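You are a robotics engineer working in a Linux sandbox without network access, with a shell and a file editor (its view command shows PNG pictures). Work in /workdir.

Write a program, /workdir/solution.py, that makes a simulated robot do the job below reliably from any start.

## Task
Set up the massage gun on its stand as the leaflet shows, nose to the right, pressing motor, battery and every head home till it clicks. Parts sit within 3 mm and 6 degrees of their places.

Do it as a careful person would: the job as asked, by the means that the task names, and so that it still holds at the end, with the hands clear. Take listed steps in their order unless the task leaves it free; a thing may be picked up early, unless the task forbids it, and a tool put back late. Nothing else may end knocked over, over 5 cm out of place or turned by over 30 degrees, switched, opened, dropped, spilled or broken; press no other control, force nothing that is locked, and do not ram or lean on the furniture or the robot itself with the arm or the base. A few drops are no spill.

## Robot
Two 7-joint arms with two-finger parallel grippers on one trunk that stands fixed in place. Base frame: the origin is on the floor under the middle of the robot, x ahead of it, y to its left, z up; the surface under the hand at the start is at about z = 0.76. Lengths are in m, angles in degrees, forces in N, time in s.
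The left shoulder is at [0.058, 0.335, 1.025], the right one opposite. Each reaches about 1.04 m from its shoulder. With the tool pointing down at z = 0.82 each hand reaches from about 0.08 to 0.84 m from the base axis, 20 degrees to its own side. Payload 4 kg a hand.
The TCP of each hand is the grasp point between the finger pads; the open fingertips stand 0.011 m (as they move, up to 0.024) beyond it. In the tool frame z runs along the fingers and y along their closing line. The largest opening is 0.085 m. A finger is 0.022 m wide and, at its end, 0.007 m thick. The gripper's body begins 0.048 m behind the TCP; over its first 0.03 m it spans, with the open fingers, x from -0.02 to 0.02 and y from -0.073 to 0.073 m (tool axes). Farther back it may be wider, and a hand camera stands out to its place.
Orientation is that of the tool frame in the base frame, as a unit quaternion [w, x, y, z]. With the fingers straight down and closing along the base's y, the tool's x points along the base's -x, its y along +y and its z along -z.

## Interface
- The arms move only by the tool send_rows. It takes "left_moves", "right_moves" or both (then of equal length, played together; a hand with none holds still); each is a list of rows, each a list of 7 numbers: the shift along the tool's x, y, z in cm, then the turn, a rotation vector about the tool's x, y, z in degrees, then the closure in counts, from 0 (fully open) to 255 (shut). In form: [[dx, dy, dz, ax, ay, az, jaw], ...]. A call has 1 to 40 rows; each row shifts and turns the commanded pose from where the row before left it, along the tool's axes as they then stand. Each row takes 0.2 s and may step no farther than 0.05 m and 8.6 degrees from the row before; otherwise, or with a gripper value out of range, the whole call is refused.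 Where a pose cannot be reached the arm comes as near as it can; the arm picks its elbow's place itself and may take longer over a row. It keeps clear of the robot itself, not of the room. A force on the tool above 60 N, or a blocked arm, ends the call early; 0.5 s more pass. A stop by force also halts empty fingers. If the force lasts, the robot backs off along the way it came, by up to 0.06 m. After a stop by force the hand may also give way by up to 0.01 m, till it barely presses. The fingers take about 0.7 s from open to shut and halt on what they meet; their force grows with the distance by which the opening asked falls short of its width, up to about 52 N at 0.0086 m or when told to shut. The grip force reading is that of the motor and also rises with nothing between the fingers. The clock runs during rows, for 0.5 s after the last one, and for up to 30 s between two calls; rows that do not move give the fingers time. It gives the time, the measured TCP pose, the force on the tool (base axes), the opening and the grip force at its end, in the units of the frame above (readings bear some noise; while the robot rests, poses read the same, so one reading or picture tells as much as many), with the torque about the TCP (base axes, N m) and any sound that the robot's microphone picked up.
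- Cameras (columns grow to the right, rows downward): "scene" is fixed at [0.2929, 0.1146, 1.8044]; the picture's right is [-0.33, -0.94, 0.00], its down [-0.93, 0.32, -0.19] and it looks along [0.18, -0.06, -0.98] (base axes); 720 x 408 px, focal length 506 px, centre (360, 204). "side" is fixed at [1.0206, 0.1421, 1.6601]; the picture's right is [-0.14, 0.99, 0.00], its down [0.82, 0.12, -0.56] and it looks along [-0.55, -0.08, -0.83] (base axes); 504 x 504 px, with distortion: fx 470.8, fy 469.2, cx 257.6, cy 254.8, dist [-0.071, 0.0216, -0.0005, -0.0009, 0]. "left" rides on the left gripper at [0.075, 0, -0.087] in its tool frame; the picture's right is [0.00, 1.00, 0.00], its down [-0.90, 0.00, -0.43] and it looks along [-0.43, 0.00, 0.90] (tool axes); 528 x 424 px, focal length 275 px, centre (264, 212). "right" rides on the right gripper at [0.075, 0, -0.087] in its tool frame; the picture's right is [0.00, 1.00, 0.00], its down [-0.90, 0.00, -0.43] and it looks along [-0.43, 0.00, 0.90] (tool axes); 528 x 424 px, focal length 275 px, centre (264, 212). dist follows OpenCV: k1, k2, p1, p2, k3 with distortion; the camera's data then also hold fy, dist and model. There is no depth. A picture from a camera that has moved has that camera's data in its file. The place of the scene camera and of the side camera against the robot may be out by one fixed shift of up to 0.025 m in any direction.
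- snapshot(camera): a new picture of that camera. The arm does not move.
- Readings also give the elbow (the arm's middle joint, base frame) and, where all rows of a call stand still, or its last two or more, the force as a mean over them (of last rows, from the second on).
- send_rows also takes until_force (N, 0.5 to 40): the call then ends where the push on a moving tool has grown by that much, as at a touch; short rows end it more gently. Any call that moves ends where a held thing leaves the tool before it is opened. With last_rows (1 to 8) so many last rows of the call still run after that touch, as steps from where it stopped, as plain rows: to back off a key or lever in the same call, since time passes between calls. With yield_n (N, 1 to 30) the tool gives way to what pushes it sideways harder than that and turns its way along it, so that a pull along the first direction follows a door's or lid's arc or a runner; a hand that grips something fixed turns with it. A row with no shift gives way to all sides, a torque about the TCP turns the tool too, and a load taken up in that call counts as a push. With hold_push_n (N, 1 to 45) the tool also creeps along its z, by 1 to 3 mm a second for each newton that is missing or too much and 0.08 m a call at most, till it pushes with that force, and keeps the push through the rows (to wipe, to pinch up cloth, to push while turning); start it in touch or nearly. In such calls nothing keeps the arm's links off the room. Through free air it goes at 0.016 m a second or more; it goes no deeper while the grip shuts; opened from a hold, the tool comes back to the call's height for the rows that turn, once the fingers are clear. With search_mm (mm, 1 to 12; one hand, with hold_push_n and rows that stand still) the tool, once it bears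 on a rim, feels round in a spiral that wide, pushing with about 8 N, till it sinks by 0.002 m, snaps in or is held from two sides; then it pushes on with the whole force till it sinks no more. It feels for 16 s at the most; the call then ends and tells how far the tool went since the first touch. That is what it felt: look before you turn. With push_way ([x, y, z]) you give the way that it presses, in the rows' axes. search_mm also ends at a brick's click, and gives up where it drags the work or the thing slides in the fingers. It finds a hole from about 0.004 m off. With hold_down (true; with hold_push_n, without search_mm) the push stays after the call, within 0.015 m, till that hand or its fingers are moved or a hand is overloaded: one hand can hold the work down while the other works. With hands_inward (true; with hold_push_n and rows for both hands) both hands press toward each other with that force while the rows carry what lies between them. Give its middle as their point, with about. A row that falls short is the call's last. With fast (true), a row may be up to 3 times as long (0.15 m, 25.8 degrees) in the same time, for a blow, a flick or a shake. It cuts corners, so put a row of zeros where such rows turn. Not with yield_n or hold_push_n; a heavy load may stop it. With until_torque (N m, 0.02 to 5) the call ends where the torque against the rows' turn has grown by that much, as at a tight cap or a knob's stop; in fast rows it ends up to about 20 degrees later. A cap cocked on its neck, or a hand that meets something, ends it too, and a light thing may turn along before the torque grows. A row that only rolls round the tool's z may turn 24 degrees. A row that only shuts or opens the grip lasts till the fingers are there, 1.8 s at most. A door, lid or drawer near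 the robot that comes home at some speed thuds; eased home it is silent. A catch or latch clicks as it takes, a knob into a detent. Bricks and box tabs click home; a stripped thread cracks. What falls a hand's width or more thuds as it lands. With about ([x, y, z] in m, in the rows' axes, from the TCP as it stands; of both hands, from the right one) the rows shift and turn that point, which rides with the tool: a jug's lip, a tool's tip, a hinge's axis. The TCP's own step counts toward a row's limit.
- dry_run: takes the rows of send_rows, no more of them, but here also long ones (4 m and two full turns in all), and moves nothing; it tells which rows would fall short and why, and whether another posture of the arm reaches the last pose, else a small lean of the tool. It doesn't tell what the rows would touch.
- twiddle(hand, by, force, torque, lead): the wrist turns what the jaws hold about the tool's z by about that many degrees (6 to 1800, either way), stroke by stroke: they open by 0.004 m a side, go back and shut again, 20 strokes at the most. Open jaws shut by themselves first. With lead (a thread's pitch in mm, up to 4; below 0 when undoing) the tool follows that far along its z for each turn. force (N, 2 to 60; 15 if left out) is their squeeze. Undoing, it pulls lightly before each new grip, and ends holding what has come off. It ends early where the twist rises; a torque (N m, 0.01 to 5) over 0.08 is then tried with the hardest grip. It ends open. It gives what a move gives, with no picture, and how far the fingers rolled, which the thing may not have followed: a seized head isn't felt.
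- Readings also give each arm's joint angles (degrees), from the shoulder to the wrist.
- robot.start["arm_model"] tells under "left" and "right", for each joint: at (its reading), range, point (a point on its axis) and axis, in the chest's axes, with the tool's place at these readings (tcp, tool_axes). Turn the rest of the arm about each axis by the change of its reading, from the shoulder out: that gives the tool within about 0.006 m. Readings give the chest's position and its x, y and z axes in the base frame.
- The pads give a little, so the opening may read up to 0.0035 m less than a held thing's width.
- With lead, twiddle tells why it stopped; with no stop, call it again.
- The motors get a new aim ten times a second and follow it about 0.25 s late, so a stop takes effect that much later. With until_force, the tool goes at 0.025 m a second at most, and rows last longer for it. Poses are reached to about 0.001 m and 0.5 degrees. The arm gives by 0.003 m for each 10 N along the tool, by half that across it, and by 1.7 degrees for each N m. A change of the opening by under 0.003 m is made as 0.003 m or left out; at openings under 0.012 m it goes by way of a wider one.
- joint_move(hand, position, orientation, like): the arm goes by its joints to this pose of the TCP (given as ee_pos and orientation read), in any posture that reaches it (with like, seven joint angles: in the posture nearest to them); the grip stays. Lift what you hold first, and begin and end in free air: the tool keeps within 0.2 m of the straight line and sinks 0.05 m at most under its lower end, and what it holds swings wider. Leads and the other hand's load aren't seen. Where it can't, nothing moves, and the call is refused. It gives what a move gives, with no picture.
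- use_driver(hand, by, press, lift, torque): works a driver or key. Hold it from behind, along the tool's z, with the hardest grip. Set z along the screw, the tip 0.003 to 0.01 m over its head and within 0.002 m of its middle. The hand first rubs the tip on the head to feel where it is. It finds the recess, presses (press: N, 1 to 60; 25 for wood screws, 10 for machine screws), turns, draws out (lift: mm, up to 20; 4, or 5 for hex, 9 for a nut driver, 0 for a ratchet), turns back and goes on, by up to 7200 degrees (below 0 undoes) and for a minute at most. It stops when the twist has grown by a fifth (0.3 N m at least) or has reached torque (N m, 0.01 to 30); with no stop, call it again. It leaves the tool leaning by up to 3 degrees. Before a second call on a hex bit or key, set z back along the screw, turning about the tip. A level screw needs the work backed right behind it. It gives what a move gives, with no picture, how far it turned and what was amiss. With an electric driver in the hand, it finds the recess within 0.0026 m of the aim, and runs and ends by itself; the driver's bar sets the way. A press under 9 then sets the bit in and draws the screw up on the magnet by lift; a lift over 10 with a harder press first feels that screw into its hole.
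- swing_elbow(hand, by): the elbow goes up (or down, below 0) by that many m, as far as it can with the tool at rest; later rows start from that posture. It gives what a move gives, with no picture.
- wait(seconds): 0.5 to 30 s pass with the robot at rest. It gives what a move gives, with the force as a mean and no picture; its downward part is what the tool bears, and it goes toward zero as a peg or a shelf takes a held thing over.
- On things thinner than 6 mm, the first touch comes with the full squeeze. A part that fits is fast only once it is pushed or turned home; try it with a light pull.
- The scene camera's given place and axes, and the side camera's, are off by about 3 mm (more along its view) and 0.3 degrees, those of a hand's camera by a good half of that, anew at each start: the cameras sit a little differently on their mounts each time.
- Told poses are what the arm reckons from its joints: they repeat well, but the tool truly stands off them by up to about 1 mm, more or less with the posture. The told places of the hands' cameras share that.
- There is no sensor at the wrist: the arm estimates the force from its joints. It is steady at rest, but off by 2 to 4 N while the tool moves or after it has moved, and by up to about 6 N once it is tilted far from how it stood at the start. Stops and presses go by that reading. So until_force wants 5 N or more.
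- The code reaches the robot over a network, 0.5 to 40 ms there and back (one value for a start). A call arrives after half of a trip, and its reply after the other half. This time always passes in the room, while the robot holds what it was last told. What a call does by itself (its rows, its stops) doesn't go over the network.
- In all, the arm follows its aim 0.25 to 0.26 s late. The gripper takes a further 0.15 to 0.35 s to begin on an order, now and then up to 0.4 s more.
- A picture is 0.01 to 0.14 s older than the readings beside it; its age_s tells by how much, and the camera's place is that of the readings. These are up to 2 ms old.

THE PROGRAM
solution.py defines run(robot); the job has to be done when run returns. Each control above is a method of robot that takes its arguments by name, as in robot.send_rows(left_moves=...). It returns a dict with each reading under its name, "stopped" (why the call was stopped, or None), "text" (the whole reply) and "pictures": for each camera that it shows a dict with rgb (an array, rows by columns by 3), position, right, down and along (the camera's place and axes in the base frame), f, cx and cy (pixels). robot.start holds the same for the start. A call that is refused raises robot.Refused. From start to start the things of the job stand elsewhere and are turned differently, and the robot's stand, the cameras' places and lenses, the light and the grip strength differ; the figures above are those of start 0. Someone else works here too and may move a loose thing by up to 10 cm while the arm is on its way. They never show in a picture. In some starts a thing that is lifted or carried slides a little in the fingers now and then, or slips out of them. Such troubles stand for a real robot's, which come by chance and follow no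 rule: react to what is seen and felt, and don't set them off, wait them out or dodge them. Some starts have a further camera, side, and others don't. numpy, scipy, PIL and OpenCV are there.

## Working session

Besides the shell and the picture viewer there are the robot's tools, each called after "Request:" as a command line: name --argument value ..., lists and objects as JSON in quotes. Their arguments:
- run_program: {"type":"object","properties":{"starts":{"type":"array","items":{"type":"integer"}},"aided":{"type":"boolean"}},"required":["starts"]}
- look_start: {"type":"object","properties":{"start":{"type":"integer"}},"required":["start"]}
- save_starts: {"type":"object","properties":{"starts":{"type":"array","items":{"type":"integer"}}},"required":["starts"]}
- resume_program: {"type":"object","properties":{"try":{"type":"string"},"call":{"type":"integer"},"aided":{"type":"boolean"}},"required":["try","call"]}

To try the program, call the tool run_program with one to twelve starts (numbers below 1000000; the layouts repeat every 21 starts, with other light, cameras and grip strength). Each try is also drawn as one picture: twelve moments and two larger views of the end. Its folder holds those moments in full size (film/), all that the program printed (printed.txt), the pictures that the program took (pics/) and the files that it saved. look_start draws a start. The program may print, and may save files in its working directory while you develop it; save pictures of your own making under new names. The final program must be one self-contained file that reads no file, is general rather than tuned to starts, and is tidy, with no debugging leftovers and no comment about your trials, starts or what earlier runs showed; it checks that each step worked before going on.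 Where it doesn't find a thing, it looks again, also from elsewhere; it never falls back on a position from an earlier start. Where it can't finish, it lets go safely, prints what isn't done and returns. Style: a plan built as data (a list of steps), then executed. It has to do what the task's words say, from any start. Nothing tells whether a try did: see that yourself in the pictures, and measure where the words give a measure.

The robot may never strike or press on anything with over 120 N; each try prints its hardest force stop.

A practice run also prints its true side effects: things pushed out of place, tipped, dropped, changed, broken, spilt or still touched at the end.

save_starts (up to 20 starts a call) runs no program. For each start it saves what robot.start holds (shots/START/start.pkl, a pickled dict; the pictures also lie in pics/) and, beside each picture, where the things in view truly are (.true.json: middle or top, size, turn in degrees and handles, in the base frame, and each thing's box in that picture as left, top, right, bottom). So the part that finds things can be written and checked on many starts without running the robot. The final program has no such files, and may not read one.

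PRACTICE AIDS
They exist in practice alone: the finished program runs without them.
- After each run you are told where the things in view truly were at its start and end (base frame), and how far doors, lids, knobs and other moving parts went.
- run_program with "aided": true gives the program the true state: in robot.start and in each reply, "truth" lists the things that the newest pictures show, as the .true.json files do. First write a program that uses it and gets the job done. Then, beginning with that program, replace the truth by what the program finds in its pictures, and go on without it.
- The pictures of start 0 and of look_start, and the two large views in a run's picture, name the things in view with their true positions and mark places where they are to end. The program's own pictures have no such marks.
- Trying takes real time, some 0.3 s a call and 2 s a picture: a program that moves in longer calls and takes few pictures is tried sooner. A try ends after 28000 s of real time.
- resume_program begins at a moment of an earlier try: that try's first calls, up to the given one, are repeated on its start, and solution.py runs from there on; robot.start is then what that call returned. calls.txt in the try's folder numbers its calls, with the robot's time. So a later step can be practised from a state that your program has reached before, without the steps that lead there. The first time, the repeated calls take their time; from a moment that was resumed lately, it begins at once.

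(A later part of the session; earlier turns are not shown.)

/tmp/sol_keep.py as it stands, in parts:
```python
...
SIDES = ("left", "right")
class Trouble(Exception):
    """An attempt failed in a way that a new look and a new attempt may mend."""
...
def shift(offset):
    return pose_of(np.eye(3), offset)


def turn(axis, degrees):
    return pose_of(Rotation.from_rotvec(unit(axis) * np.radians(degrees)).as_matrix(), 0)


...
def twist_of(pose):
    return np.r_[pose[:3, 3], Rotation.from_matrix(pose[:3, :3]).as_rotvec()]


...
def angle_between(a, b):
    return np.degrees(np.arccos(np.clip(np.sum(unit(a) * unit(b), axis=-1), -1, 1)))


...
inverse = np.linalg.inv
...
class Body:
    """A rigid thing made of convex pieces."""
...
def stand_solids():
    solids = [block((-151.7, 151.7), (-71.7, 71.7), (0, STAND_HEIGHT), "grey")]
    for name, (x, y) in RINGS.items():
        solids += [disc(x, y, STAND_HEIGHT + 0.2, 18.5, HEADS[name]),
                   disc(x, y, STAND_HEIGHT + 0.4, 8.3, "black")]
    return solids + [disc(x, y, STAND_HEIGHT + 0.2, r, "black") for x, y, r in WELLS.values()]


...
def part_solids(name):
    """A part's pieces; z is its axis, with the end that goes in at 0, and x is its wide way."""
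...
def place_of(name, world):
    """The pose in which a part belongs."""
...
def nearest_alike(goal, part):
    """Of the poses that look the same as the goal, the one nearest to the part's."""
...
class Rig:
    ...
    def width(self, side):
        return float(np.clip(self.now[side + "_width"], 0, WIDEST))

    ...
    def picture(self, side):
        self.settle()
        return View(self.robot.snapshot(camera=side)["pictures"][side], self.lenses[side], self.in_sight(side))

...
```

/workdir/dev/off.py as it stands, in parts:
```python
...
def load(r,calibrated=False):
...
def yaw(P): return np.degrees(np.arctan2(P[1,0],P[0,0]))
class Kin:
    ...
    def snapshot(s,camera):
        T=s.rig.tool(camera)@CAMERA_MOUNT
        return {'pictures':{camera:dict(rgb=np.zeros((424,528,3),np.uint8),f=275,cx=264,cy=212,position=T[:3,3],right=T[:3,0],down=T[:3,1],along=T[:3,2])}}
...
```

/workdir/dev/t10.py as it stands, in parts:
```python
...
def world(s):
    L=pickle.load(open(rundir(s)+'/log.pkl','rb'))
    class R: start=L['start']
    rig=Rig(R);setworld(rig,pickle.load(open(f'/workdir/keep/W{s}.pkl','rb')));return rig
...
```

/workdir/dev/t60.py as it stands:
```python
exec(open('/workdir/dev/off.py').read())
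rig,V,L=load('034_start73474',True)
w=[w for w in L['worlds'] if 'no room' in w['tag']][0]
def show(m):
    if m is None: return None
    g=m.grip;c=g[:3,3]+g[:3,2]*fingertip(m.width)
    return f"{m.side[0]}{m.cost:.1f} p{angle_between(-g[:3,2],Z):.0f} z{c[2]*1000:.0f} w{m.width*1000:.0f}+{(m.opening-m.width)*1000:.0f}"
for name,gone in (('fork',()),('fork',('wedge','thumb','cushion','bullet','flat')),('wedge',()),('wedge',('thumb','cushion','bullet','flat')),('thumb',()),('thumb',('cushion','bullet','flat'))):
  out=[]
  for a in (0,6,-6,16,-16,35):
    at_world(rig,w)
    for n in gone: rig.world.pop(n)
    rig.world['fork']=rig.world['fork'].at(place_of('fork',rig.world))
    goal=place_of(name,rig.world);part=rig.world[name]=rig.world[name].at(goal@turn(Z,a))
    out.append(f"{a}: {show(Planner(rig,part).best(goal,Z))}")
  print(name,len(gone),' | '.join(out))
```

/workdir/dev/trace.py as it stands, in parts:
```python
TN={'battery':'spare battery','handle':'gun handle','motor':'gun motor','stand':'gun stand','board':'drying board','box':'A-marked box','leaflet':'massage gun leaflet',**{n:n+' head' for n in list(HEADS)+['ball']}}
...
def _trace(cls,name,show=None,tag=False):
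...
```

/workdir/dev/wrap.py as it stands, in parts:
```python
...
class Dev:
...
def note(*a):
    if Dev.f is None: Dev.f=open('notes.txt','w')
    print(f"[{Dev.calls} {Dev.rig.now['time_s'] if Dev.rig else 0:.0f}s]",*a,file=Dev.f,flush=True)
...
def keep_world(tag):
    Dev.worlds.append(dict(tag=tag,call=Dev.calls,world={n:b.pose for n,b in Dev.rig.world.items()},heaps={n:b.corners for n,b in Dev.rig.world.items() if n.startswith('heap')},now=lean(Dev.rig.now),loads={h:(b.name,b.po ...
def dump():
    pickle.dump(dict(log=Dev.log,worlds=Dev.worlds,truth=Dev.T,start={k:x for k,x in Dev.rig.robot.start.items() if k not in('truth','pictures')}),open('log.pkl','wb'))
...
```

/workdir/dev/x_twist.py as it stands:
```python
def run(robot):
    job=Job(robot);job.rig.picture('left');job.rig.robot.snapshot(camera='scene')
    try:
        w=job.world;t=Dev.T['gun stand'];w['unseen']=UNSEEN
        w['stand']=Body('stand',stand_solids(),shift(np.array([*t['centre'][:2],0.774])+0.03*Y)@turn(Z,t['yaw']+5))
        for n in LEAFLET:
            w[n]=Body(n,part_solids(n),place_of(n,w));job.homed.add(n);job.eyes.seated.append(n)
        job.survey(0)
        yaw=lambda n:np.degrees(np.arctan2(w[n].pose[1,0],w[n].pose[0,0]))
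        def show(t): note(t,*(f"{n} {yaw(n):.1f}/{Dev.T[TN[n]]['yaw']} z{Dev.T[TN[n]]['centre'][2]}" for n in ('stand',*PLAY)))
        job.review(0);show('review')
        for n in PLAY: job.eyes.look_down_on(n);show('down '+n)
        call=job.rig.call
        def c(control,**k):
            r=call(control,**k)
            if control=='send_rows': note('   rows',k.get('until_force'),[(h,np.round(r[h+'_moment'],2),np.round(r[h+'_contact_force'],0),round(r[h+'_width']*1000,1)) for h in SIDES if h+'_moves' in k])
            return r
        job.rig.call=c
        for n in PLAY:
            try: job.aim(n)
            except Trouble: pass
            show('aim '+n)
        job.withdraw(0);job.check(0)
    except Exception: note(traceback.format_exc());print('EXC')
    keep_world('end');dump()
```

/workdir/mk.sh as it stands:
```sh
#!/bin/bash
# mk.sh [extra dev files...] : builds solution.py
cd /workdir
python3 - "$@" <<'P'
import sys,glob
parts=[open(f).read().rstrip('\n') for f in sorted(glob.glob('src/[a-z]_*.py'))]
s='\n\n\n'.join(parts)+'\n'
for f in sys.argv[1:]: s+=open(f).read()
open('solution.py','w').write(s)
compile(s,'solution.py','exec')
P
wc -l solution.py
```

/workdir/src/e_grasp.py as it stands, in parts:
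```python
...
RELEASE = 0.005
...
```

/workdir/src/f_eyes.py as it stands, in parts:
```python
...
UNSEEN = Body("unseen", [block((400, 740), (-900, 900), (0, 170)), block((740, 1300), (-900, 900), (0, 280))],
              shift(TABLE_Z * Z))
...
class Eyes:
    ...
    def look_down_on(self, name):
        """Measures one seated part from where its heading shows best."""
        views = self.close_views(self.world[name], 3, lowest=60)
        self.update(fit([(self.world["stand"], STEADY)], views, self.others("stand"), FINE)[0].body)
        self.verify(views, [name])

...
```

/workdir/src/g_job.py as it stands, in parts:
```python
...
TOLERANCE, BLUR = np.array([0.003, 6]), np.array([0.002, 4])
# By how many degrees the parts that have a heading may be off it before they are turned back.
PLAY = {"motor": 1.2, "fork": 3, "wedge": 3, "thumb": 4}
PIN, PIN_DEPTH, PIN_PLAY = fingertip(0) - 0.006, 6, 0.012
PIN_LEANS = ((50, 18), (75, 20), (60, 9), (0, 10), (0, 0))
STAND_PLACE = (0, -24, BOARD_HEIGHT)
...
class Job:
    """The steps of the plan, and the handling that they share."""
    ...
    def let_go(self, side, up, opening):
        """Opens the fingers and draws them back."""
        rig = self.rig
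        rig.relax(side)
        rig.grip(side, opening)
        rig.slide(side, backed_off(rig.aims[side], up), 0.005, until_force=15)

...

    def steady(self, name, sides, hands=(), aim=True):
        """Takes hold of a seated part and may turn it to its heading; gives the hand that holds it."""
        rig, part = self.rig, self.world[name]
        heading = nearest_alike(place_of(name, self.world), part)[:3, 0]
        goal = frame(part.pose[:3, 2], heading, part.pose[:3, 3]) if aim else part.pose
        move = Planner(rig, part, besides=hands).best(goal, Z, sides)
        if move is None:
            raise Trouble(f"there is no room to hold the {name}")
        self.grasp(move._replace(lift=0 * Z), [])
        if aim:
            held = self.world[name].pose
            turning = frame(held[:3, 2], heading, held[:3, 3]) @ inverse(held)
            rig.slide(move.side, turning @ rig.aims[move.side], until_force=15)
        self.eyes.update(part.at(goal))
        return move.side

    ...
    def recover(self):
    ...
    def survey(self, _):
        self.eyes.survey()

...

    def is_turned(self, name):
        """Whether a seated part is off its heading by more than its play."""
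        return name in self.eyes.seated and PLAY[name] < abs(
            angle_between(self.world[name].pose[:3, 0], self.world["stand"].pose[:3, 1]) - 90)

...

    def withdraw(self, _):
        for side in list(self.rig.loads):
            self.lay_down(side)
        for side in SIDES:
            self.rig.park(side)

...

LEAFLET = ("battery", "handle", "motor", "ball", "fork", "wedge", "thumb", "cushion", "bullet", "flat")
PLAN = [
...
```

```bash
cd /workdir; sed -n 330,470p runs/032_start73474/calls.txt | cut -c1-170; cat runs/034_start73474/notes.txt | cut -c1-250
```

```text
330 524.0 s snapshot
331 525.7 s joint_move
332 527.3 s joint_move
333 528.9 s joint_move
334 529.9 s wait
335 529.9 s snapshot
336 535.7 s send_rows
337 537.6 s joint_move
338 539.4 s joint_move
339 541.3 s joint_move
340 543.0 s joint_move
341 544.8 s joint_move
342 546.5 s joint_move
343 548.2 s joint_move
344 549.9 s joint_move
345 551.6 s joint_move
346 552.9 s joint_move
347 553.9 s wait
348 553.9 s snapshot
349 554.7 s send_rows
350 557.8 s send_rows
351 559.1 s send_rows
352 562.3 s send_rows
353 563.3 s wait
354 564.5 s joint_move
355 566.3 s joint_move
356 568.1 s joint_move
357 570.0 s joint_move
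358 571.8 s joint_move
359 572.8 s wait
360 573.8 s wait
361 573.8 s snapshot
362 576.5 s joint_move
363 578.2 s joint_move
364 579.2 s wait
365 579.2 s snapshot
366 582.3 s send_rows
367 583.3 s wait
368 583.3 s snapshot
369 584.4 s wait
370 584.4 s snapshot
371 585.7 s send_rows
372 588.2 s send_rows
373 589.0 s send_rows
374 589.7 s send_rows
375 590.4 s send_rows
376 591.1 s send_rows
377 591.8 s send_rows
378 592.5 s send_rows
379 593.3 s send_rows
380 594.0 s send_rows
381 594.7 s send_rows
382 595.4 s send_rows
383 596.9 s send_rows
384 598.6 s send_rows
385 600.4 s send_rows
386 603.5 s send_rows
387 605.6 s joint_move
388 607.7 s joint_move
389 609.5 s joint_move
390 611.4 s joint_move
391 613.5 s joint_move
392 615.0 s joint_move
393 617.0 s joint_move
394 618.0 s wait
395 618.0 s snapshot
396 620.2 s joint_move
397 622.0 s joint_move
398 623.0 s wait
399 623.0 s snapshot
400 626.1 s send_rows
401 628.1 s joint_move
402 629.5 s joint_move
403 631.6 s joint_move
404 633.6 s joint_move
405 635.7 s joint_move
406 637.7 s joint_move
407 638.8 s joint_move
408 640.6 s joint_move
409 642.5 s joint_move
410 644.3 s joint_move
411 646.1 s joint_move
412 647.1 s joint_move
413 648.1 s wait
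414 648.1 s snapshot
415 648.9 s send_rows
416 651.8 s send_rows
417 653.6 s send_rows
418 656.5 s send_rows
419 657.6 s wait
420 659.3 s joint_move
421 660.9 s joint_move
422 662.4 s joint_move
423 663.9 s joint_move
424 665.2 s joint_move
425 666.6 s joint_move
426 667.6 s wait
427 668.6 s wait
428 668.6 s snapshot
429 670.7 s joint_move
430 672.5 s joint_move
431 673.5 s wait
432 673.5 s snapshot
433 676.4 s send_rows
434 677.4 s wait
435 677.4 s snapshot
436 678.4 s wait
437 678.5 s snapshot
438 679.8 s send_rows
439 682.3 s send_rows
440 683.0 s send_rows
441 683.7 s send_rows
442 684.4 s send_rows
443 685.1 s send_rows
444 685.8 s send_rows
445 686.5 s send_rows
446 687.3 s send_rows
447 688.0 s send_rows
448 688.7 s send_rows
449 690.6 s send_rows
450 692.1 s send_rows
451 693.6 s send_rows
452 695.1 s send_rows
453 698.3 s send_rows
454 700.2 s joint_move
455 701.7 s joint_move
456 703.3 s joint_move
457 704.7 s joint_move
458 705.7 s wait
459 705.7 s snapshot
460 706.9 s joint_move
461 708.5 s joint_move
462 710.1 s joint_move
463 711.7 s joint_move
464 712.5 s joint_move
465 713.5 s wait
466 713.5 s snapshot
467 715.7 s send_rows
468 718.0 s joint_move
469 719.4 s joint_move
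470 720.9 s joint_move
[35 1114s] verify battery:0.4mm 0.2deg handle:1.5mm 0.6deg motor:2.9mm 1.4deg ball:0.8mm 1.0deg fork:1.9mm 13.0deg wedge:2.2mm 1.6deg thumb:2.5mm 0.8deg cushion:1.6mm 0.7deg bullet:1.7mm 0.5deg flat:1.6mm 0.4deg
[77 1179s] verify battery:1.3mm 0.4deg handle:1.0mm 0.9deg motor:1.4mm 1.5deg ball:0.8mm 0.6deg fork:1.0mm 17.0deg wedge:0.3mm 1.6deg thumb:1.1mm 1.3deg cushion:0.8mm 0.1deg bullet:1.1mm 0.7deg flat:0.8mm 1.0deg
[77 1179s] review stand -90.0/-90.0 z0.79 motor -88.8/-89.0 z0.925 fork -72.9/106.0 z0.825 wedge -88.4/-90.0 z0.822 thumb -91.0/87.0 z0.823
[94 1204s] verify motor:2.0mm 1.4deg
[94 1204s] down motor stand -90.1/-90.0 z0.79 motor -88.9/-89.0 z0.925 fork -73.1/106.0 z0.825 wedge -88.5/-90.0 z0.822 thumb -91.1/87.0 z0.823
[107 1218s] verify fork:0.7mm 16.4deg
[107 1218s] down fork stand -90.0/-90.0 z0.79 motor -88.9/-89.0 z0.925 fork -73.6/106.0 z0.825 wedge -88.5/-90.0 z0.822 thumb -91.1/87.0 z0.823
[120 1234s] verify wedge:0.6mm 0.7deg
[120 1234s] down wedge stand -90.0/-90.0 z0.79 motor -88.9/-89.0 z0.925 fork -73.6/106.0 z0.825 wedge -89.3/-90.0 z0.822 thumb -91.1/87.0 z0.823
[134 1251s] verify thumb:1.9mm 2.7deg
[134 1251s] down thumb stand -90.0/-90.0 z0.79 motor -88.9/-89.0 z0.925 fork -73.6/106.0 z0.825 wedge -89.3/-90.0 z0.822 thumb -92.5/87.0 z0.823
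[134 1251s] aim motor stand -90.0/-90.0 z0.79 motor -88.9/-89.0 z0.925 fork -73.6/106.0 z0.825 wedge -89.3/-90.0 z0.822 thumb -92.5/87.0 z0.823
[149 1269s] verify fork:0.9mm 16.4deg
[149 1269s] !! there is no room to hold the fork
[149 1269s] aim fork stand -90.0/-90.0 z0.79 motor -88.9/-89.0 z0.925 fork -73.7/106.0 z0.825 wedge -89.3/-90.0 z0.822 thumb -92.5/87.0 z0.823
[149 1269s] aim wedge stand -90.0/-90.0 z0.79 motor -88.9/-89.0 z0.925 fork -73.7/106.0 z0.825 wedge -89.3/-90.0 z0.822 thumb -92.5/87.0 z0.823
[149 1269s] aim thumb stand -90.0/-90.0 z0.79 motor -88.9/-89.0 z0.925 fork -73.7/106.0 z0.825 wedge -89.3/-90.0 z0.822 thumb -92.5/87.0 z0.823
[153 1276s] !! out of place: fork
[153 1276s] Traceback (most recent call last):
  File "solution.py", line 2522, in run
    job.withdraw(0);job.check(0)
                    ~~~~~~~~~^^^
  File "solution.py", line 2468, in w
    try: return fn(*a)
                ~~^^^^
  File "solution.py", line 2339, in check
    raise Trouble("out of place: " + ", ".join(amiss))
<run_path>.Trouble: out of place: fork
```

```bash
cd /workdir; export OMP_NUM_THREADS=1; ./mk.sh dev/wrap.py dev/trace.py; cat dev/off.py; time python3 dev/t60.py
```

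```text
2498 solution.py
# offline helpers: loads the modules, logs and draws overlays
import sys,pickle,glob,time;sys.path[:0]=['/workdir','/workdir/dev']
for _f in sorted(glob.glob('/workdir/src/[a-z]_*.py')): exec(compile(open(_f).read(),_f,'exec'))
np.set_printoptions(precision=2,suppress=True,linewidth=200)
TN={'battery':'spare battery','handle':'gun handle','motor':'gun motor','stand':'gun stand','board':'drying board','box':'A-marked box','leaflet':'massage gun leaflet',**{n:n+' head' for n in list(HEADS)+['ball']}}
def solids_of(n): return SCENERY[n][0] if n in SCENERY else part_solids(n)
def rundir(r):
    return r if '/' in str(r) else sorted(glob.glob(f'/workdir/runs/010_start{r}'))[-1] if isinstance(r,int) else '/workdir/runs/'+r
def load(r,calibrated=False):
    d=rundir(r);L=pickle.load(open(d+'/log.pkl','rb'))
    class R: start=L['start']
    rig=Rig(R);V=[]
    if calibrated:
        for h,(m,g) in L['worlds'][-1]['lenses'].items(): rig.lenses[h].mount,rig.lenses[h].gains=m,g
    files=sorted((f for f in glob.glob(d+'/pics/*.png') or glob.glob(d.replace('/runs/','/keep/')+'/pics/*.png') if not f.split('/')[-1].startswith('000')),key=lambda f:int(f.split('/')[-1].split('_')[0]))
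    files=files if len(files)==len(L['log']) else [None]*len(L['log'])
    for l,f in zip(L['log'],files):
        if l['side']=='scene': continue
        rig.now=l['now'];pic=dict(l['pic'],rgb=cv2.imread(f)[:,:,::-1] if f else np.zeros((424,528,3),np.uint8))
        v=View(pic,rig.lenses[l['side']],rig.in_sight(l['side']));v.tag=l['tag'];v.side=l['side'];v.l=l;V.append(v)
    rig.now=L['start']
    return rig,V,L
def setworld(rig,w):
    rig.world.clear()
    for n,p in w['world'].items():
        if n.startswith('heap'):
            if 'heaps' in w: rig.world[n]=Body(n,[Solid(w['heaps'][n]*1000)],p)
        elif n in TN: rig.world[n]=Body(n,solids_of(n),p)
def err(b,T):
    t=T.get(TN.get(b.name))
    if t is None: return ''
    c=moved(b.pose,[0.003,0,0.033]) if b.name=='motor' else b.centre()
    return f"err{(c-t['centre'])*1000} tilt{angle_between(b.pose[:3,2],Z):.1f}/{t['tilt']}"
def draw(view,bodies,others=(),centre=None,half=70,zoom=4,reach=0.002,gam=0.7):
    c=view.project(bodies[0].centre() if centre is None else centre).round().astype(int)
    M=np.array([[zoom,0,(half-c[0])*zoom],[0,zoom,(half-c[1])*zoom]],float)
    im=cv2.warpAffine((view.rgb[:,:,::-1]**gam*255).astype(np.uint8),M,(int(2*half*zoom),)*2,flags=cv2.INTER_CUBIC)
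    for b in bodies:
        e=find_edges(b,view,[o for o in list(others)+list(bodies) if o is not b],reach)
        px=view.project(e.points)
        for p,n,o,w in zip(px,e.normals,e.offsets,e.weights):
            cv2.circle(im,tuple((M@[*p,1]).round().astype(int).tolist()),1,(255,0,255),-1)
            if w>0.15: cv2.circle(im,tuple((M@[*(p+n*o),1]).round().astype(int).tolist()),1,(0,255,0),-1)
    return im
def sheet(ims,cols,name='a'):
    ims=list(ims)+[np.zeros_like(ims[0])]*(-len(ims)%cols)
    cv2.imwrite(f'/workdir/v/{name}.png',np.vstack([np.hstack(ims[i:i+cols]) for i in range(0,len(ims),cols)]))
def yaw(P): return np.degrees(np.arctan2(P[1,0],P[0,0]))
class Kin:
    """kinematic stand-in: joint_move only"""
    class Refused(Exception): pass
    def __init__(s,rig,pic=None): s.rig=rig;s.moves=[];s.pic=pic
    def joint_move(s,hand,position,orientation,like):
        n=dict(s.rig.now);s.moves.append((hand,np.abs(np.array(like)-n[hand+'_joint angles']).max().round()))
        n.update({hand+'_joint angles':like,hand+'_ee_pos':position,hand+'_orientation':orientation,'stopped':None,'text':''});return n
    def wait(s,seconds): return dict(s.rig.now,text='')
    def snapshot(s,camera):
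        T=s.rig.tool(camera)@CAMERA_MOUNT
        return {'pictures':{camera:dict(rgb=np.zeros((424,528,3),np.uint8),f=275,cx=264,cy=212,position=T[:3,3],right=T[:3,0],down=T[:3,1],along=T[:3,2])}}
def at_view(rig,v,L):
    rig.now=v.l['now'];setworld(rig,dict(v.l,heaps=L['worlds'][0]['heaps']));rig.loads={h:Body(n,solids_of(n),p) for h,(n,p) in v.l['loads'].items()}
    rig.aims={h:rig.tool(h) for h in SIDES};v.robot_parts=rig.in_sight(v.side);rig.robot=Kin(rig)
def job_at(rig):
    j=Job.__new__(Job);j.rig=rig;j.world=rig.world;j.eyes=Eyes(rig);j.failed_grips=[];j.doubted={};j.outdated=False;j.homed=set();j.offers=0;return j

def at_world(rig,w):
    rig.now=w['now'];setworld(rig,w);rig.loads={h:Body(n,solids_of(n),p) for h,(n,p) in w.get('loads',{}).items()}
    rig.aims={h:rig.tool(h) for h in SIDES};rig.robot=Kin(rig)
fork 0 0: r3.2 p45 z59 w35+12 | 6: None | -6: r3.3 p45 z59 w35+12 | 16: None | -16: r3.2 p45 z59 w35+7 | 35: l3.0 p15 z58 w35+20
fork 5 0: r0.2 p15 z36 w36+20 | 6: r0.3 p15 z36 w36+20 | -6: r0.2 p15 z36 w36+20 | 16: r0.4 p15 z36 w36+20 | -16: r0.5 p15 z36 w36+20 | 35: l0.4 p30 z38 w36+20
wedge 0 0: l3.7 p90 z56 w34+12 | 6: l3.5 p90 z56 w34+7 | -6: None | 16: l4.0 p30 z54 w34+7 | -16: None | 35: l2.6 p15 z54 w34+20
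wedge 4 0: l3.7 p90 z56 w34+12 | 6: l3.2 p90 z56 w34+12 | -6: None | 16: l2.7 p90 z56 w34+20 | -16: None | 35: l2.4 p45 z52 w34+20
thumb 0 0: r1.8 p30 z48 w21+20 | 6: l3.5 p15 z45 w28+7 | -6: r1.4 p30 z46 w21+20 | 16: None | -16: r1.5 p30 z48 w21+20 | 35: r2.9 p30 z48 w21+20
thumb 3 0: r0.9 p45 z44 w21+12 | 6: r1.0 p45 z46 w21+20 | -6: r0.5 p45 z44 w21+20 | 16: l2.3 p75 z49 w28+12 | -16: r0.6 p45 z44 w21+20 | 35: l1.8 p30 z46 w28+20
real	0m19.760s
user	0m18.694s
sys	0m0.169s
```

```bash
cd /workdir; export OMP_NUM_THREADS=1; cp -r src src_bak8; sed -e 's/for n in LEAFLET:/for n in LEAFLET[:5]:/' -e "s/for n in ('stand',\*PLAY)))/for n in ('stand','motor','fork')))/" -e "s/^        for n in PLAY: job.eyes.look_down_on(n);show('down '+n)/        job.eyes.look_down_on('fork');show('down')/" -e "s/^        for n in PLAY:$/        for n in ['fork']:/" -e 's/job.withdraw(0);job.check(0)/job.withdraw(0)/' -e 's/job.review(0);show/show/' dev/x_twist.py > dev/x_twist2.py; cat dev/x_twist2.py; ./mk.sh dev/wrap.py dev/trace.py dev/x_twist2.py
```

```text
def run(robot):
    job=Job(robot);job.rig.picture('left');job.rig.robot.snapshot(camera='scene')
    try:
        w=job.world;t=Dev.T['gun stand'];w['unseen']=UNSEEN
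        w['stand']=Body('stand',stand_solids(),shift(np.array([*t['centre'][:2],0.774])+0.03*Y)@turn(Z,t['yaw']+5))
        for n in LEAFLET[:5]:
            w[n]=Body(n,part_solids(n),place_of(n,w));job.homed.add(n);job.eyes.seated.append(n)
        job.survey(0)
        yaw=lambda n:np.degrees(np.arctan2(w[n].pose[1,0],w[n].pose[0,0]))
        def show(t): note(t,*(f"{n} {yaw(n):.1f}/{Dev.T[TN[n]]['yaw']} z{Dev.T[TN[n]]['centre'][2]}" for n in ('stand','motor','fork')))
        show('review')
        job.eyes.look_down_on('fork');show('down')
        call=job.rig.call
        def c(control,**k):
            r=call(control,**k)
            if control=='send_rows': note('   rows',k.get('until_force'),[(h,np.round(r[h+'_moment'],2),np.round(r[h+'_contact_force'],0),round(r[h+'_width']*1000,1)) for h in SIDES if h+'_moves' in k])
            return r
        job.rig.call=c
        for n in ['fork']:
            try: job.aim(n)
            except Trouble: pass
            show('aim '+n)
        job.withdraw(0)
    except Exception: note(traceback.format_exc());print('EXC')
    keep_world('end');dump()
2524 solution.py
```

Request:
resume_program --try "032_start73474" --call 386 --aided true

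```text
start 73474: the program ran to its end; ended at 918 s after 219 calls; force stops 0; side effects: none; picture: runs/035_start73474/film.png
truly, at the start (base frame, m): gun stand middle [0.617, -0.02, 0.79], turned -90.0 degrees; gun handle middle [0.56, -0.24, 0.836], turned 95.0 degrees; gun motor middle [0.564, 0.239, 0.819], turned -90.0 degrees; spare battery middle [0.841, -0.365, 0.779], turned 156.0 degrees; flat head middle [0.642, -0.23, 0.808], turned 0.0 degrees; bullet head middle [0.642, -0.31, 0.817], turned 0.0 degrees; fork head middle [0.519, -0.334, 0.777], turned -174.0 degrees; wedge head middle [0.642, 0.27, 0.814], turned 0.0 degrees; thumb head middle [0.717, 0.19, 0.814], turned 0.0 degrees; cushion head middle [0.642, 0.19, 0.812], turned 0.0 degrees; ball head middle [0.717, 0.27, 0.818], turned 0.0 degrees; grey latch tongue middle [0.773, -0.174, 0.904], turned to 0.0 degrees (shut 0.0, open 20.0); A-marked box front latch middle [0.783, -0.174, 0.911], turned to 165.0 degrees (shut 0.0, open 165.0); drying board middle [0.642, -0.02, 0.779], turned -90.0 degrees
truly, at the end (base frame, m): gun stand middle [0.618, -0.02, 0.79], turned -90.0 degrees; gun handle middle [0.654, 0.02, 0.842], turned 157.0 degrees; gun motor middle [0.654, 0.017, 0.925], turned -89.0 degrees; spare battery middle [0.654, -0.125, 0.816], turned 80.0 degrees; flat head middle [0.642, -0.23, 0.808], turned 0.0 degrees; bullet head middle [0.642, -0.31, 0.817], turned 0.0 degrees; fork head middle [0.585, 0.003, 0.824], turned 93.0 degrees; wedge head middle [0.642, 0.27, 0.814], turned 0.0 degrees; thumb head middle [0.717, 0.19, 0.814], turned 0.0 degrees; cushion head middle [0.642, 0.19, 0.812], turned 0.0 degrees; ball head middle [0.656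, -0.08, 0.932], turned 179.0 degrees; red gym shorts middle [0.652, 0.466, 0.79], its own corners (two of the hem, then the upper outer ends) [[0.608, 0.353, 0.785], [0.581, 0.468, 0.761], [0.728, 0.502, 0.762], [0.628, 0.332, 0.767]], the middle of its top edge [0.775, 0.431, 0.776], 19% lying open
truly, parts that move: grey latch tongue turns from 0 (shut) to 20 (open) degrees: 0 at the start, 0 to 0 on the way, 0 at the end; A-marked box front latch turns from 0 (shut) to 165 (open) degrees: 165 at the start, 165 to 165 on the way, 165 at the end; kitchen scale tare button slides from 0 (shut) to 2 (open) mm: -0 at the start, -0 to -0 on the way, -0 at the end; grey latch tongue turns from 0 (shut) to 20 (open) degrees: 0 at the start, 0 to 0 on the way, 0 at the end; grey latch tongue turns from 0 (shut) to 20 (open) degrees: 0 at the start, 0 to 0 on the way, 0 at the end; collar grip turns from 0 (shut) to 40 (open) degrees: -0 at the start, -0 to -0 on the way, -0 at the end; collar grip turns from 0 (shut) to 40 (open) degrees: -0 at the start, -0 to -0 on the way, -0 at the end; collar grip turns from 0 (shut) to 40 (open) degrees: -0 at the start, -0 to -0 on the way, -0 at the end
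```

```bash
cd /workdir; cat runs/035_start73474/notes.txt | cut -c1-260; cat runs/035_start73474/printed.txt | head
```

```text
[39 653s] verify battery:0.7mm 0.1deg handle:1.6mm 0.2deg motor:3.2mm 1.8deg ball:0.6mm 1.6deg fork:1.5mm 12.5deg
[39 653s] locate flat q0.76 err[0.3 -1.6 3.6] t0/0
[39 653s] locate bullet q0.61 err[0.6 -0.7 0.6] t0/0
[39 653s] locate wedge q0.65 err[-0.9 -0.3 3.9] t0/0
[39 653s] locate thumb q0.66 err[-0.6 -0.8 3.6] t0/0
[39 653s] locate cushion q0.82 err[-0.9 -0.9 4.1] t0/0
[63 700s] review stand -90.0/-90.0 z0.79 motor -88.9/-89.0 z0.925 fork -77.5/106.0 z0.825
[76 718s] verify fork:1.9mm 16.1deg
[76 718s] down stand -90.0/-90.0 z0.79 motor -88.9/-89.0 z0.925 fork -74.2/106.0 z0.825
[91 737s] verify fork:1.8mm 17.0deg
[92 740s]    rows None [('left', array([ 0.06,  0.31, -0.19]), array([ 2., -0.,  1.]), 56.1)]
[104 758s]    rows None [('left', array([0.27, 0.28, 0.27]), array([ 1., -1.,  1.]), 56.1)]
[105 761s]    rows 9 [('left', array([0.21, 0.29, 0.25]), array([ 1., -1.,  2.]), 56.1)]
[106 763s]    rows None [('left', array([0.24, 0.36, 0.4 ]), array([-0.,  1.,  2.]), 36.9)]
[106 763s] grasp fork w36.9/36 err[-0.5 -2.3 1.7] t1/4
[107 764s]    rows 15 [('left', array([0.06, 0.52, 0.23]), array([-0.,  3.,  2.]), 36.9)]
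[107 764s] steady left
[108 765s]    rows None [('left', array([0.19, 0.4 , 0.17]), array([2., 0., 1.]), 36.9)]
[109 766s]    rows None [('left', array([0.19, 0.46, 0.16]), array([ 2., -0.,  2.]), 41.2)]
[110 769s]    rows 15 [('left', array([ 0.05,  0.6 , -0.02]), array([ 3., -0.,  2.]), 41.2)]
[127 792s] verify battery:1.2mm 0.1deg handle:1.6mm 0.3deg motor:1.6mm 1.8deg ball:0.7mm 0.8deg fork:2.3mm 5.5deg
[142 811s] verify fork:2.5mm 4.6deg
[143 813s]    rows None [('left', array([0.29, 0.23, 0.07]), array([ 1., -1.,  1.]), 55.2)]
[148 818s]    rows None [('left', array([0.38, 0.66, 0.37]), array([ 3., -2.,  1.]), 55.2)]
[149 821s]    rows 9 [('left', array([ 0.14,  0.43, -0.01]), array([ 2., -1.,  1.]), 55.2)]
[150 823s]    rows None [('left', array([0.16, 0.4 , 0.21]), array([1., 2., 2.]), 37.2)]
[150 823s] grasp fork w37.2/36 err[-1.5 -2.4 3.3] t0/3
[151 824s]    rows 15 [('left', array([0.12, 0.42, 0.17]), array([1., 1., 2.]), 36.9)]
[151 824s] steady left
[152 826s]    rows None [('left', array([0.13, 0.4 , 0.18]), array([ 2., -1.,  1.]), 36.9)]
[153 827s]    rows None [('left', array([0.16, 0.41, 0.15]), array([ 2., -1.,  1.]), 41.2)]
[154 830s]    rows 15 [('left', array([0.43, 0.34, 0.24]), array([ 1., -2.,  0.]), 41.2)]
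[167 845s] verify battery:1.6mm 0.4deg handle:1.2mm 0.3deg motor:1.4mm 1.2deg ball:0.7mm 0.4deg fork:1.4mm 4.8deg
[184 867s] verify fork:1.7mm 5.0deg
[185 868s]    rows None [('left', array([ 0.07,  0.2 , -0.09]), array([2., 0., 1.]), 55.2)]
[193 879s]    rows None [('left', array([0.44, 0.86, 0.22]), array([ 3., -2.,  4.]), 55.2)]
[194 882s]    rows 9 [('left', array([0.07, 0.37, 0.16]), array([2., 0., 1.]), 55.2)]
[195 884s]    rows None [('left', array([0.17, 0.47, 0.13]), array([-0.,  2.,  2.]), 36.9)]
[195 884s] grasp fork w36.9/36 err[-1.2 -2.2 2.5] t0/3
[196 884s]    rows 15 [('left', array([0.16, 0.47, 0.12]), array([-0.,  2.,  2.]), 36.9)]
[196 884s] steady left
[197 886s]    rows None [('left', array([0.13, 0.46, 0.09]), array([2., 0., 1.]), 36.9)]
[198 887s]    rows None [('left', array([0.19, 0.46, 0.03]), array([ 2., -1.,  1.]), 42.5)]
[199 890s]    rows 15 [('left', array([0.32, 0.43, 0.13]), array([ 2., -2.,  1.]), 42.5)]
[213 906s] verify battery:1.3mm 0.5deg handle:1.1mm 0.2deg motor:1.6mm 1.7deg ball:0.7mm 0.4deg fork:1.4mm 4.3deg
[213 906s] aim fork stand -89.9/-90.0 z0.79 motor -88.9/-89.0 z0.925 fork -87.1/93.0 z0.824
```

```bash
cd /workdir; export OMP_NUM_THREADS=1; cat > dev/t61.py <<'E'
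exec(open('/workdir/dev/off.py').read())
rig,V,L=load('035_start73474',True)
last=None
for l in L['log']:
    t=l['truth'].get('fork head')
    if t and 'fork' in l['world']:
        P=l['world']['fork'];s=f"true yaw {t['yaw']} tilt {t['tilt']} c {t['centre']} | model yaw {yaw(P):.1f} tilt {angle_between(P[:3,2],Z):.1f} {P[:3,2]}"
        if s!=last: print(l['call'],l['tag'],s)
        last=s
print(L['truth']['fork head'])
E
python3 dev/t61.py; cat dev/ends.py
```

```text
12 survey  true yaw 106.0 tilt 4 c [0.585, 0.003, 0.825] | model yaw -85.0 tilt 0.0 [0. 0. 1.]
43 survey  true yaw 106.0 tilt 4 c [0.585, 0.003, 0.825] | model yaw -77.4 tilt 0.9 [ 0.01 -0.01  1.  ]
66 survey  true yaw 106.0 tilt 4 c [0.585, 0.003, 0.825] | model yaw -77.5 tilt 0.9 [ 0.01 -0.01  1.  ]
79 survey  true yaw 106.0 tilt 4 c [0.585, 0.003, 0.825] | model yaw -74.2 tilt 3.3 [ 0.04 -0.04  1.  ]
103 grasp  true yaw 106.0 tilt 4 c [0.585, 0.003, 0.825] | model yaw -73.4 tilt 3.6 [ 0.04 -0.04  1.  ]
113 look_over  true yaw 94.0 tilt 3 c [0.585, 0.003, 0.824] | model yaw -90.1 tilt 3.6 [ 0.04 -0.04  1.  ]
130 look_over  true yaw 94.0 tilt 3 c [0.585, 0.003, 0.824] | model yaw -85.8 tilt 3.6 [ 0.04 -0.05  1.  ]
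147 grasp  true yaw 94.0 tilt 3 c [0.585, 0.003, 0.824] | model yaw -86.6 tilt 3.1 [ 0.03 -0.04  1.  ]
157 look_over  true yaw 94.0 tilt 3 c [0.585, 0.003, 0.824] | model yaw -90.1 tilt 3.1 [ 0.03 -0.04  1.  ]
176 look_over  true yaw 94.0 tilt 3 c [0.585, 0.003, 0.824] | model yaw -86.4 tilt 3.2 [ 0.04 -0.04  1.  ]
192 grasp  true yaw 94.0 tilt 3 c [0.585, 0.003, 0.824] | model yaw -86.4 tilt 3.5 [ 0.04 -0.05  1.  ]
202 look_over  true yaw 93.0 tilt 3 c [0.585, 0.003, 0.824] | model yaw -90.1 tilt 3.5 [ 0.04 -0.05  1.  ]
{'name': 'fork head', 'centre': [0.585, 0.003, 0.824], 'size': [0.036, 0.024, 0.071], 'yaw': 93.0, 'tilt': 3, 'foot_top_z': [0.788, 0.861]}
# ends.py RUN... : true end offsets in the stand's frame (from the aided truth)
import sys,glob,pickle,numpy as np
for r in sys.argv[1:]:
  for d in sorted(glob.glob(f'/workdir/runs/{r}_start*')):
    T=pickle.load(open(d+'/log.pkl','rb'))['truth']
    N={n+' head':(-125+50*i,-35) for i,n in enumerate('flat bullet fork wedge thumb cushion'.split())};N['spare battery']=(105,35);N['gun stand']=(0,0)
    a=np.array([complex(*v) for v in N.values()]);b=np.array([complex(*T[n]['centre'][:2])*1000 for n in N])
    R=np.sum((b-b.mean())*np.conj(a-a.mean()));R/=abs(R)
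    f=lambda n:(complex(*T[n]['centre'][:2])*1000-b.mean())/R+a.mean()
    y=np.degrees(np.angle(R))
    print(d.split('/')[-1],'yaw %.1f'%y,'res %.1f'%max(abs(f(n)-complex(*v)) for n,v in N.items()),*(f"{n.split()[k]} {np.round(f(n)-c,1)}" for n,k,c in (('gun handle',1,-40+35j),('gun motor',1,-37+35j),('ball head',0,60+35j))),
      'nose %.1f'%(T['gun motor']['yaw']-y),'tilts',[T[n]['tilt'] for n in ('gun handle','gun motor','ball head')],[round((T[n+' head']['yaw']-y+90)%180-90,1) for n in ('fork','wedge','thumb')])
```

```bash
cd /workdir; export OMP_NUM_THREADS=1; python3 dev/ends.py 028 029 030 2>&1 | sed -e 's/np.float64//g' | awk '{print $1,$(NF-8),$(NF-7),$(NF-2),$(NF-1),$NF}'; for r in 029 030; do grep -h "next_move \(fork\|wedge\|thumb\) direct" runs/${r}_start*/notes.txt | cut -d' ' -f4- ; done | sort | awk '{print $1,$4,$5,$6}' | sort | uniq -c
```

```text
028_start21 nose 0.9 [(-0.1), (-0.1), (1.9)]
028_start23 nose 1.5 [(0.5), (0.5), (-2.5)]
028_start25 nose -0.6 [(0.4), (0.4), (0.4)]
028_start26 nose -0.3 [(-1.3), (0.7), (-2.3)]
028_start27 nose 1.6 [(0.6), (0.6), (1.6)]
028_start29 nose 0.5 [(-0.5), (0.5), (0.5)]
028_start31 nose 1.0 [(-0.0), (1.0), (-2.0)]
028_start32 nose 0.4 [(0.4), (0.4), (-0.6)]
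028_start33 nose 0.9 [(-0.1), (-0.1), (2.9)]
028_start34 nose 0.2 [(0.2), (0.2), (-2.8)]
029_start116673 nose 1.0 [(0.0), (1.0), (0.0)]
029_start16326 nose 1.6 [(-0.4), (0.6), (-0.4)]
029_start168019 nose 1.0 [(-0.0), (1.0), (-2.0)]
029_start2355 nose 1.7 [(0.7), (-0.3), (-2.3)]
029_start259265 nose 0.7 [(-0.3), (-0.3), (-1.3)]
029_start27335 nose 1.7 [(-1.3), (-0.3), (-0.3)]
029_start46677 nose 2.0 [(1.0), (1.0), (-0.0)]
029_start5443 nose 0.4 [(-0.6), (-0.6), (0.4)]
029_start64066 nose -0.0 [(1.0), (1.0), (-2.0)]
029_start778 nose 0.6 [(0.6), (0.6), (-2.4)]
029_start8491 nose 1.0 [(-2.0), (-0.0), (1.0)]
029_start86117 nose 0.0 [(0.0), (0.0), (0.0)]
030_start1301 nose -0.4 [(-0.4), (0.6), (-0.4)]
030_start1724 nose -0.5 [(0.5), (-0.5), (1.5)]
030_start2143 nose 0.6 [(0.6), (0.6), (-1.4)]
030_start3069 nose 0.6 [(-0.4), (-0.4), (-0.4)]
030_start4214 nose -0.2 [(-0.2), (0.8), (-2.2)]
030_start430 nose -0.3 [(-0.3), (0.7), (1.7)]
030_start431 nose -0.2 [(0.8), (0.8), (-1.2)]
030_start5013 nose -0.0 [(-0.0), (-0.0), (-0.0)]
030_start6120 nose -0.2 [(-1.2), (-0.2), (-0.2)]
030_start7346 nose 0.1 [(0.1), (-0.9), (-0.9)]
030_start871 nose -0.2 [(-0.2), (-0.2), (2.8)]
030_start872 nose -0.2 [(-0.2), (-0.2), (-1.2)]
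      6 fork p30 z38 w36+20
      2 fork p30 z58 w35+20
      1 fork p45 z59 w35+20
      3 fork p60 z41 w36+20
      6 fork p75 z41 w36+20
      2 fork p75 z49 w36+20
      1 fork p75 z59 w35+7
      1 fork p90 z42 w36+12
      1 fork p90 z42 w36+7
      1 fork p90 z50 w36+20
      2 thumb p15 z25 w24+20
      4 thumb p30 z38 w28+20
     18 thumb p45 z44 w21+20
      6 wedge p15 z54 w34+20
      7 wedge p30 z54 w34+20
     11 wedge p45 z52 w34+20
```

```bash
cd /workdir; export OMP_NUM_THREADS=1; python3 - <<'E'
p='src/g_job.py';s=open(p).read()
def rep(a,b):
    global s
    assert s.count(a)==1,(s.count(a),a);s=s.replace(a,b)
rep('''    def steady(self, name, sides, hands=(), aim=True):
        """Takes hold of a seated part and may turn it to its heading; gives the hand that holds it."""
        rig, part = self.rig, self.world[name]
        heading = nearest_alike(place_of(name, self.world), part)[:3, 0]
''','''    def steady(self, name, sides, hands=(), aim=True, beyond=0):
        """Takes hold of a seated part and may turn it to its heading or beyond; gives the hand that holds it."""
        rig, part = self.rig, self.world[name]
        heading = (nearest_alike(place_of(name, self.world), part) @ turn(Z, beyond))[:3, 0]
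''')
a=s.index('    def is_turned(self, name):');b=s.index('    def withdraw(self, _):')
s=s[:a]+'''    def heading_error(self, name):
        """Looks by how many degrees a seated part is turned about its axis; 0 for one that isn't seated."""
        if name in self.eyes.seated:
            self.eyes.look_down_on(name)
        if name not in self.eyes.seated:
            return 0
        part = self.world[name]
        return np.degrees(twist_of(inverse(nearest_alike(place_of(name, self.world), part)) @ part.pose)[5])

    def aim(self, name):
        """Turns a seated part back to its heading; since the pads give, a further turn goes beyond it."""
        error = self.heading_error(name)
        for allowance in (0, PADS_GIVE, PADS_GIVE):
            if abs(error) < PLAY[name]:
                return
            try:
                side = self.steady(name, SIDES, beyond=np.clip(-error, -allowance, allowance))
                self.let_go(side, Z, self.rig.width(side) + RELEASE)
            except Trouble:
                self.recover()
            error = self.heading_error(name)
        if abs(error) > TOLERANCE[1]:
            raise Trouble("it stays turned")

'''+s[b:]
rep('''PLAY = {"motor": 1.2, "fork": 3, "wedge": 3, "thumb": 4}
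''','''PLAY = {"motor": 1.2, "fork": 3, "wedge": 3, "thumb": 4}
PADS_GIVE = 4
''')
a=s.index('LEAFLET = (');b=s.index('def run(robot)')
s=s[:a]+'''LEAFLET = [
    ("install", "battery"),
    ("install", "handle"),
    ("install", "motor"),
    ("install", "ball"),
    ("aim", "motor"),
    ("install", "fork"),
    ("aim", "fork"),
    ("install", "wedge"),
    ("aim", "wedge"),
    ("install", "thumb"),
    ("aim", "thumb"),
    ("install", "cushion"),
    ("install", "bullet"),
    ("install", "flat"),
]
PLAN = [
    ("survey", "table"),
    ("face", "stand"),
    *LEAFLET,
    ("review", "set"),
    *LEAFLET,
    ("withdraw", "hands"),
    ("check", "set"),
]


'''+s[b:]
open(p,'w').write(s)
E
cat > dev/x_twist2.py <<'E'

def run(robot):
    job=Job(robot);job.rig.picture('left');job.rig.robot.snapshot(camera='scene')
    try:
        w=job.world;t=Dev.T['gun stand'];w['unseen']=UNSEEN
        w['stand']=Body('stand',stand_solids(),shift(np.array([*t['centre'][:2],0.774])+0.03*Y)@turn(Z,t['yaw']+5))
        for n in ('battery','handle','motor','ball','fork'):
            w[n]=Body(n,part_solids(n),place_of(n,w));job.homed.add(n);job.eyes.seated.append(n)
        job.survey(0)
        for a,t in PLAN[2:]: getattr(job,a)(t)
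    except Exception: note(traceback.format_exc());print('EXC')
    keep_world('end');dump()
E
cat >> dev/trace.py <<'E'
_trace(Job,'heading_error',lambda r,j,n:f"{n} {r:.1f} true {Dev.T[TN[n]]['yaw']-Dev.T['gun stand']['yaw']:.0f} tilt {Dev.T[TN[n]]['tilt']}" if Dev.T else f"{n} {r:.1f}")
E
./mk.sh dev/wrap.py dev/trace.py dev/x_twist2.py
```

```text
2532 solution.py
```

Request:
resume_program --try "032_start73474" --call 386 --aided true

```text
start 73474: the program ran to its end; ended at 1003 s after 251 calls; force stops 0; side effects: none; picture: runs/036_start73474/film.png
truly, at the start (base frame, m): gun stand middle [0.617, -0.02, 0.79], turned -90.0 degrees; gun handle middle [0.56, -0.24, 0.836], turned 95.0 degrees; gun motor middle [0.564, 0.239, 0.819], turned -90.0 degrees; spare battery middle [0.841, -0.365, 0.779], turned 156.0 degrees; flat head middle [0.642, -0.23, 0.808], turned 0.0 degrees; bullet head middle [0.642, -0.31, 0.817], turned 0.0 degrees; fork head middle [0.519, -0.334, 0.777], turned -174.0 degrees; wedge head middle [0.642, 0.27, 0.814], turned 0.0 degrees; thumb head middle [0.717, 0.19, 0.814], turned 0.0 degrees; cushion head middle [0.642, 0.19, 0.812], turned 0.0 degrees; ball head middle [0.717, 0.27, 0.818], turned 0.0 degrees; grey latch tongue middle [0.773, -0.174, 0.904], turned to 0.0 degrees (shut 0.0, open 20.0); A-marked box front latch middle [0.783, -0.174, 0.911], turned to 165.0 degrees (shut 0.0, open 165.0); drying board middle [0.642, -0.02, 0.779], turned -90.0 degrees
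truly, at the end (base frame, m): gun stand middle [0.618, -0.02, 0.79], turned -90.0 degrees; gun handle middle [0.654, 0.02, 0.842], turned 157.0 degrees; gun motor middle [0.654, 0.017, 0.925], turned -89.0 degrees; spare battery middle [0.654, -0.125, 0.816], turned 80.0 degrees; flat head middle [0.642, -0.23, 0.808], turned 0.0 degrees; bullet head middle [0.642, -0.31, 0.817], turned 0.0 degrees; fork head middle [0.585, 0.003, 0.824], turned 90.0 degrees; wedge head middle [0.642, 0.27, 0.814], turned 0.0 degrees; thumb head middle [0.717, 0.19, 0.814], turned 0.0 degrees; cushion head middle [0.642, 0.19, 0.812], turned 0.0 degrees; ball head middle [0.656, -0.08, 0.932], turned 179.0 degrees; massage gun leaflet middle [0.874, 0.16, 0.893], turned -88.0 degrees; drying board middle [0.642, -0.02, 0.779], turned -90.0 degrees; red gym shorts middle [0.652, 0.466, 0.79], its own corners (two of the hem, then the upper outer ends) [[0.608, 0.353, 0.785], [0.581, 0.468, 0.761], [0.728, 0.502, 0.762], [0.628, 0.332, 0.767]], the middle of its top edge [0.775, 0.431, 0.776], 19% lying open; grey latch tongue middle [0.773, -0.174, 0.904], turned to 0.0 degrees (shut 0.0, open 20.0); A-marked box front latch middle [0.783, -0.174, 0.911], turned to 165.0 degrees (shut 0.0, open 165.0)
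truly, parts that move: grey latch tongue turns from 0 (shut) to 20 (open) degrees: 0 at the start, 0 to 0 on the way, 0 at the end; A-marked box front latch turns from 0 (shut) to 165 (open) degrees: 165 at the start, 165 to 165 on the way, 165 at the end
EXC
```

```bash
cd /workdir; cat runs/036_start73474/notes.txt | cut -c1-260
```

```text
[39 654s] verify battery:0.6mm 0.2deg handle:1.6mm 0.1deg motor:3.0mm 1.6deg ball:0.2mm 1.5deg fork:1.6mm 12.5deg
[39 654s] locate flat q0.77 err[0.4 -1.6 3.5] t0/0
[39 654s] locate bullet q0.62 err[0.8 -0.9 0.5] t0/0
[39 654s] locate wedge q0.66 err[-0.9 -0.3 3.7] t1/0
[39 654s] locate thumb q0.66 err[-0.6 -0.7 3.6] t0/0
[39 654s] locate cushion q0.80 err[-0.9 -1.0 3.8] t0/0
[63 699s] install DONE battery
[63 699s] install DONE handle
[63 699s] install DONE motor
[63 699s] install DONE ball
[77 717s] verify motor:2.0mm 1.5deg
[77 717s] heading_error motor 1.1 true 1 tilt 0
[77 717s] install DONE fork
[90 732s] verify fork:2.0mm 16.4deg
[90 732s] heading_error fork 16.1 true 196 tilt 4
[105 757s] grasp fork w36.9/36 err[0.5 -0.5 1.8] t1/3
[106 758s] steady right
[123 780s] verify fork:1.8mm 4.6deg
[123 780s] heading_error fork 3.5 true 183 tilt 3
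[137 801s] grasp fork w36.9/36 err[-0.6 -0.5 3.1] t1/3
[138 802s] steady right
[155 823s] verify fork:1.6mm 3.2deg
[155 823s] heading_error fork 0.4 true 180 tilt 3
[163 832s] locate wedge q0.74 err[-0.8 -0.5 1.2] t0/0
[163 832s] locate thumb q0.72 err[-0.6 -0.7 1.3] t0/0
[163 832s] locate cushion q0.85 err[-0.8 -0.6 1.5] t0/0
[163 832s] next_move NONE
[163 832s] !! no grasp gets at the wedge
[174 852s] locate wedge q0.73 err[-0.2 -1.3 2.2] t0/0
[174 852s] locate thumb q0.65 err[-0.3 -1.2 2.1] t0/0
[174 852s] locate cushion q0.81 err[-0.4 -0.9 1.9] t0/0
[174 852s] next_move NONE
[174 852s] !! no grasp gets at the wedge
[185 874s] locate wedge q0.73 err[-0.1 -1.1 2.1] t0/0
[185 874s] locate thumb q0.76 err[-0.2 -1.0 2.3] t0/0
[185 874s] locate cushion q0.82 err[-0.3 -0.8 1.9] t0/0
[185 874s] next_move NONE
[185 874s] !! no grasp gets at the wedge
[196 895s] locate wedge q0.76 err[-0.0 -1.1 2.2] t0/0
[196 895s] locate thumb q0.72 err[-0.1 -0.9 2.3] t0/0
[196 895s] locate cushion q0.86 err[-0.2 -0.8 2.0] t0/0
[196 895s] next_move NONE
[196 895s] !! no grasp gets at the wedge
[207 918s] locate wedge q0.75 err[-0.1 -1.3 2.1] t0/0
[207 918s] locate thumb q0.72 err[-0.1 -1.1 2.2] t0/0
[207 918s] locate cushion q0.86 err[-0.2 -0.9 1.8] t0/0
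[207 918s] next_move NONE
[207 918s] !! no grasp gets at the wedge
[218 938s] locate wedge q0.75 err[-0.1 -1.2 2.2] t0/0
[218 938s] locate thumb q0.71 err[-0.2 -1.0 2.3] t0/0
[218 938s] locate cushion q0.83 err[-0.3 -0.9 1.9] t0/0
[218 938s] next_move NONE
[218 938s] !! no grasp gets at the wedge
[229 960s] locate wedge q0.75 err[-0.0 -1.2 2.1] t0/0
[229 960s] locate thumb q0.69 err[-0.1 -1.0 2.3] t0/0
[229 960s] locate cushion q0.85 err[-0.2 -0.8 1.9] t0/0
[229 960s] next_move NONE
[229 960s] !! no grasp gets at the wedge
[240 983s] locate wedge q0.75 err[-0.0 -1.0 2.0] t0/0
[240 983s] locate thumb q0.70 err[-0.1 -0.9 2.1] t0/0
[240 983s] locate cushion q0.86 err[-0.2 -0.8 1.8] t0/0
[240 983s] next_move NONE
[240 983s] !! no grasp gets at the wedge
[251 1003s] locate wedge q0.73 err[-0.0 -1.0 2.0] t0/0
[251 1003s] locate thumb q0.72 err[-0.1 -0.9 2.0] t0/0
[251 1003s] locate cushion q0.82 err[-0.2 -0.7 1.7] t0/0
[251 1003s] next_move NONE
[251 1003s] !! no grasp gets at the wedge
[251 1003s] !! no grasp gets at the wedge
[251 1003s] Traceback (most recent call last):
  File "solution.py", line 2530, in run
    for a,t in PLAN[2:]: getattr(job,a)(t)
                         ~~~~~~~~~~~~~~^^^
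  File "solution.py", line 2443, in w
    r=fn(*a,**k)
  File "solution.py", line 2489, in w
    try: return fn(*a)
                ~~^^^^
  File "solution.py", line 2306, in install
    raise Trouble(trouble)
<run_path>.Trouble: no grasp gets at the wedge
```

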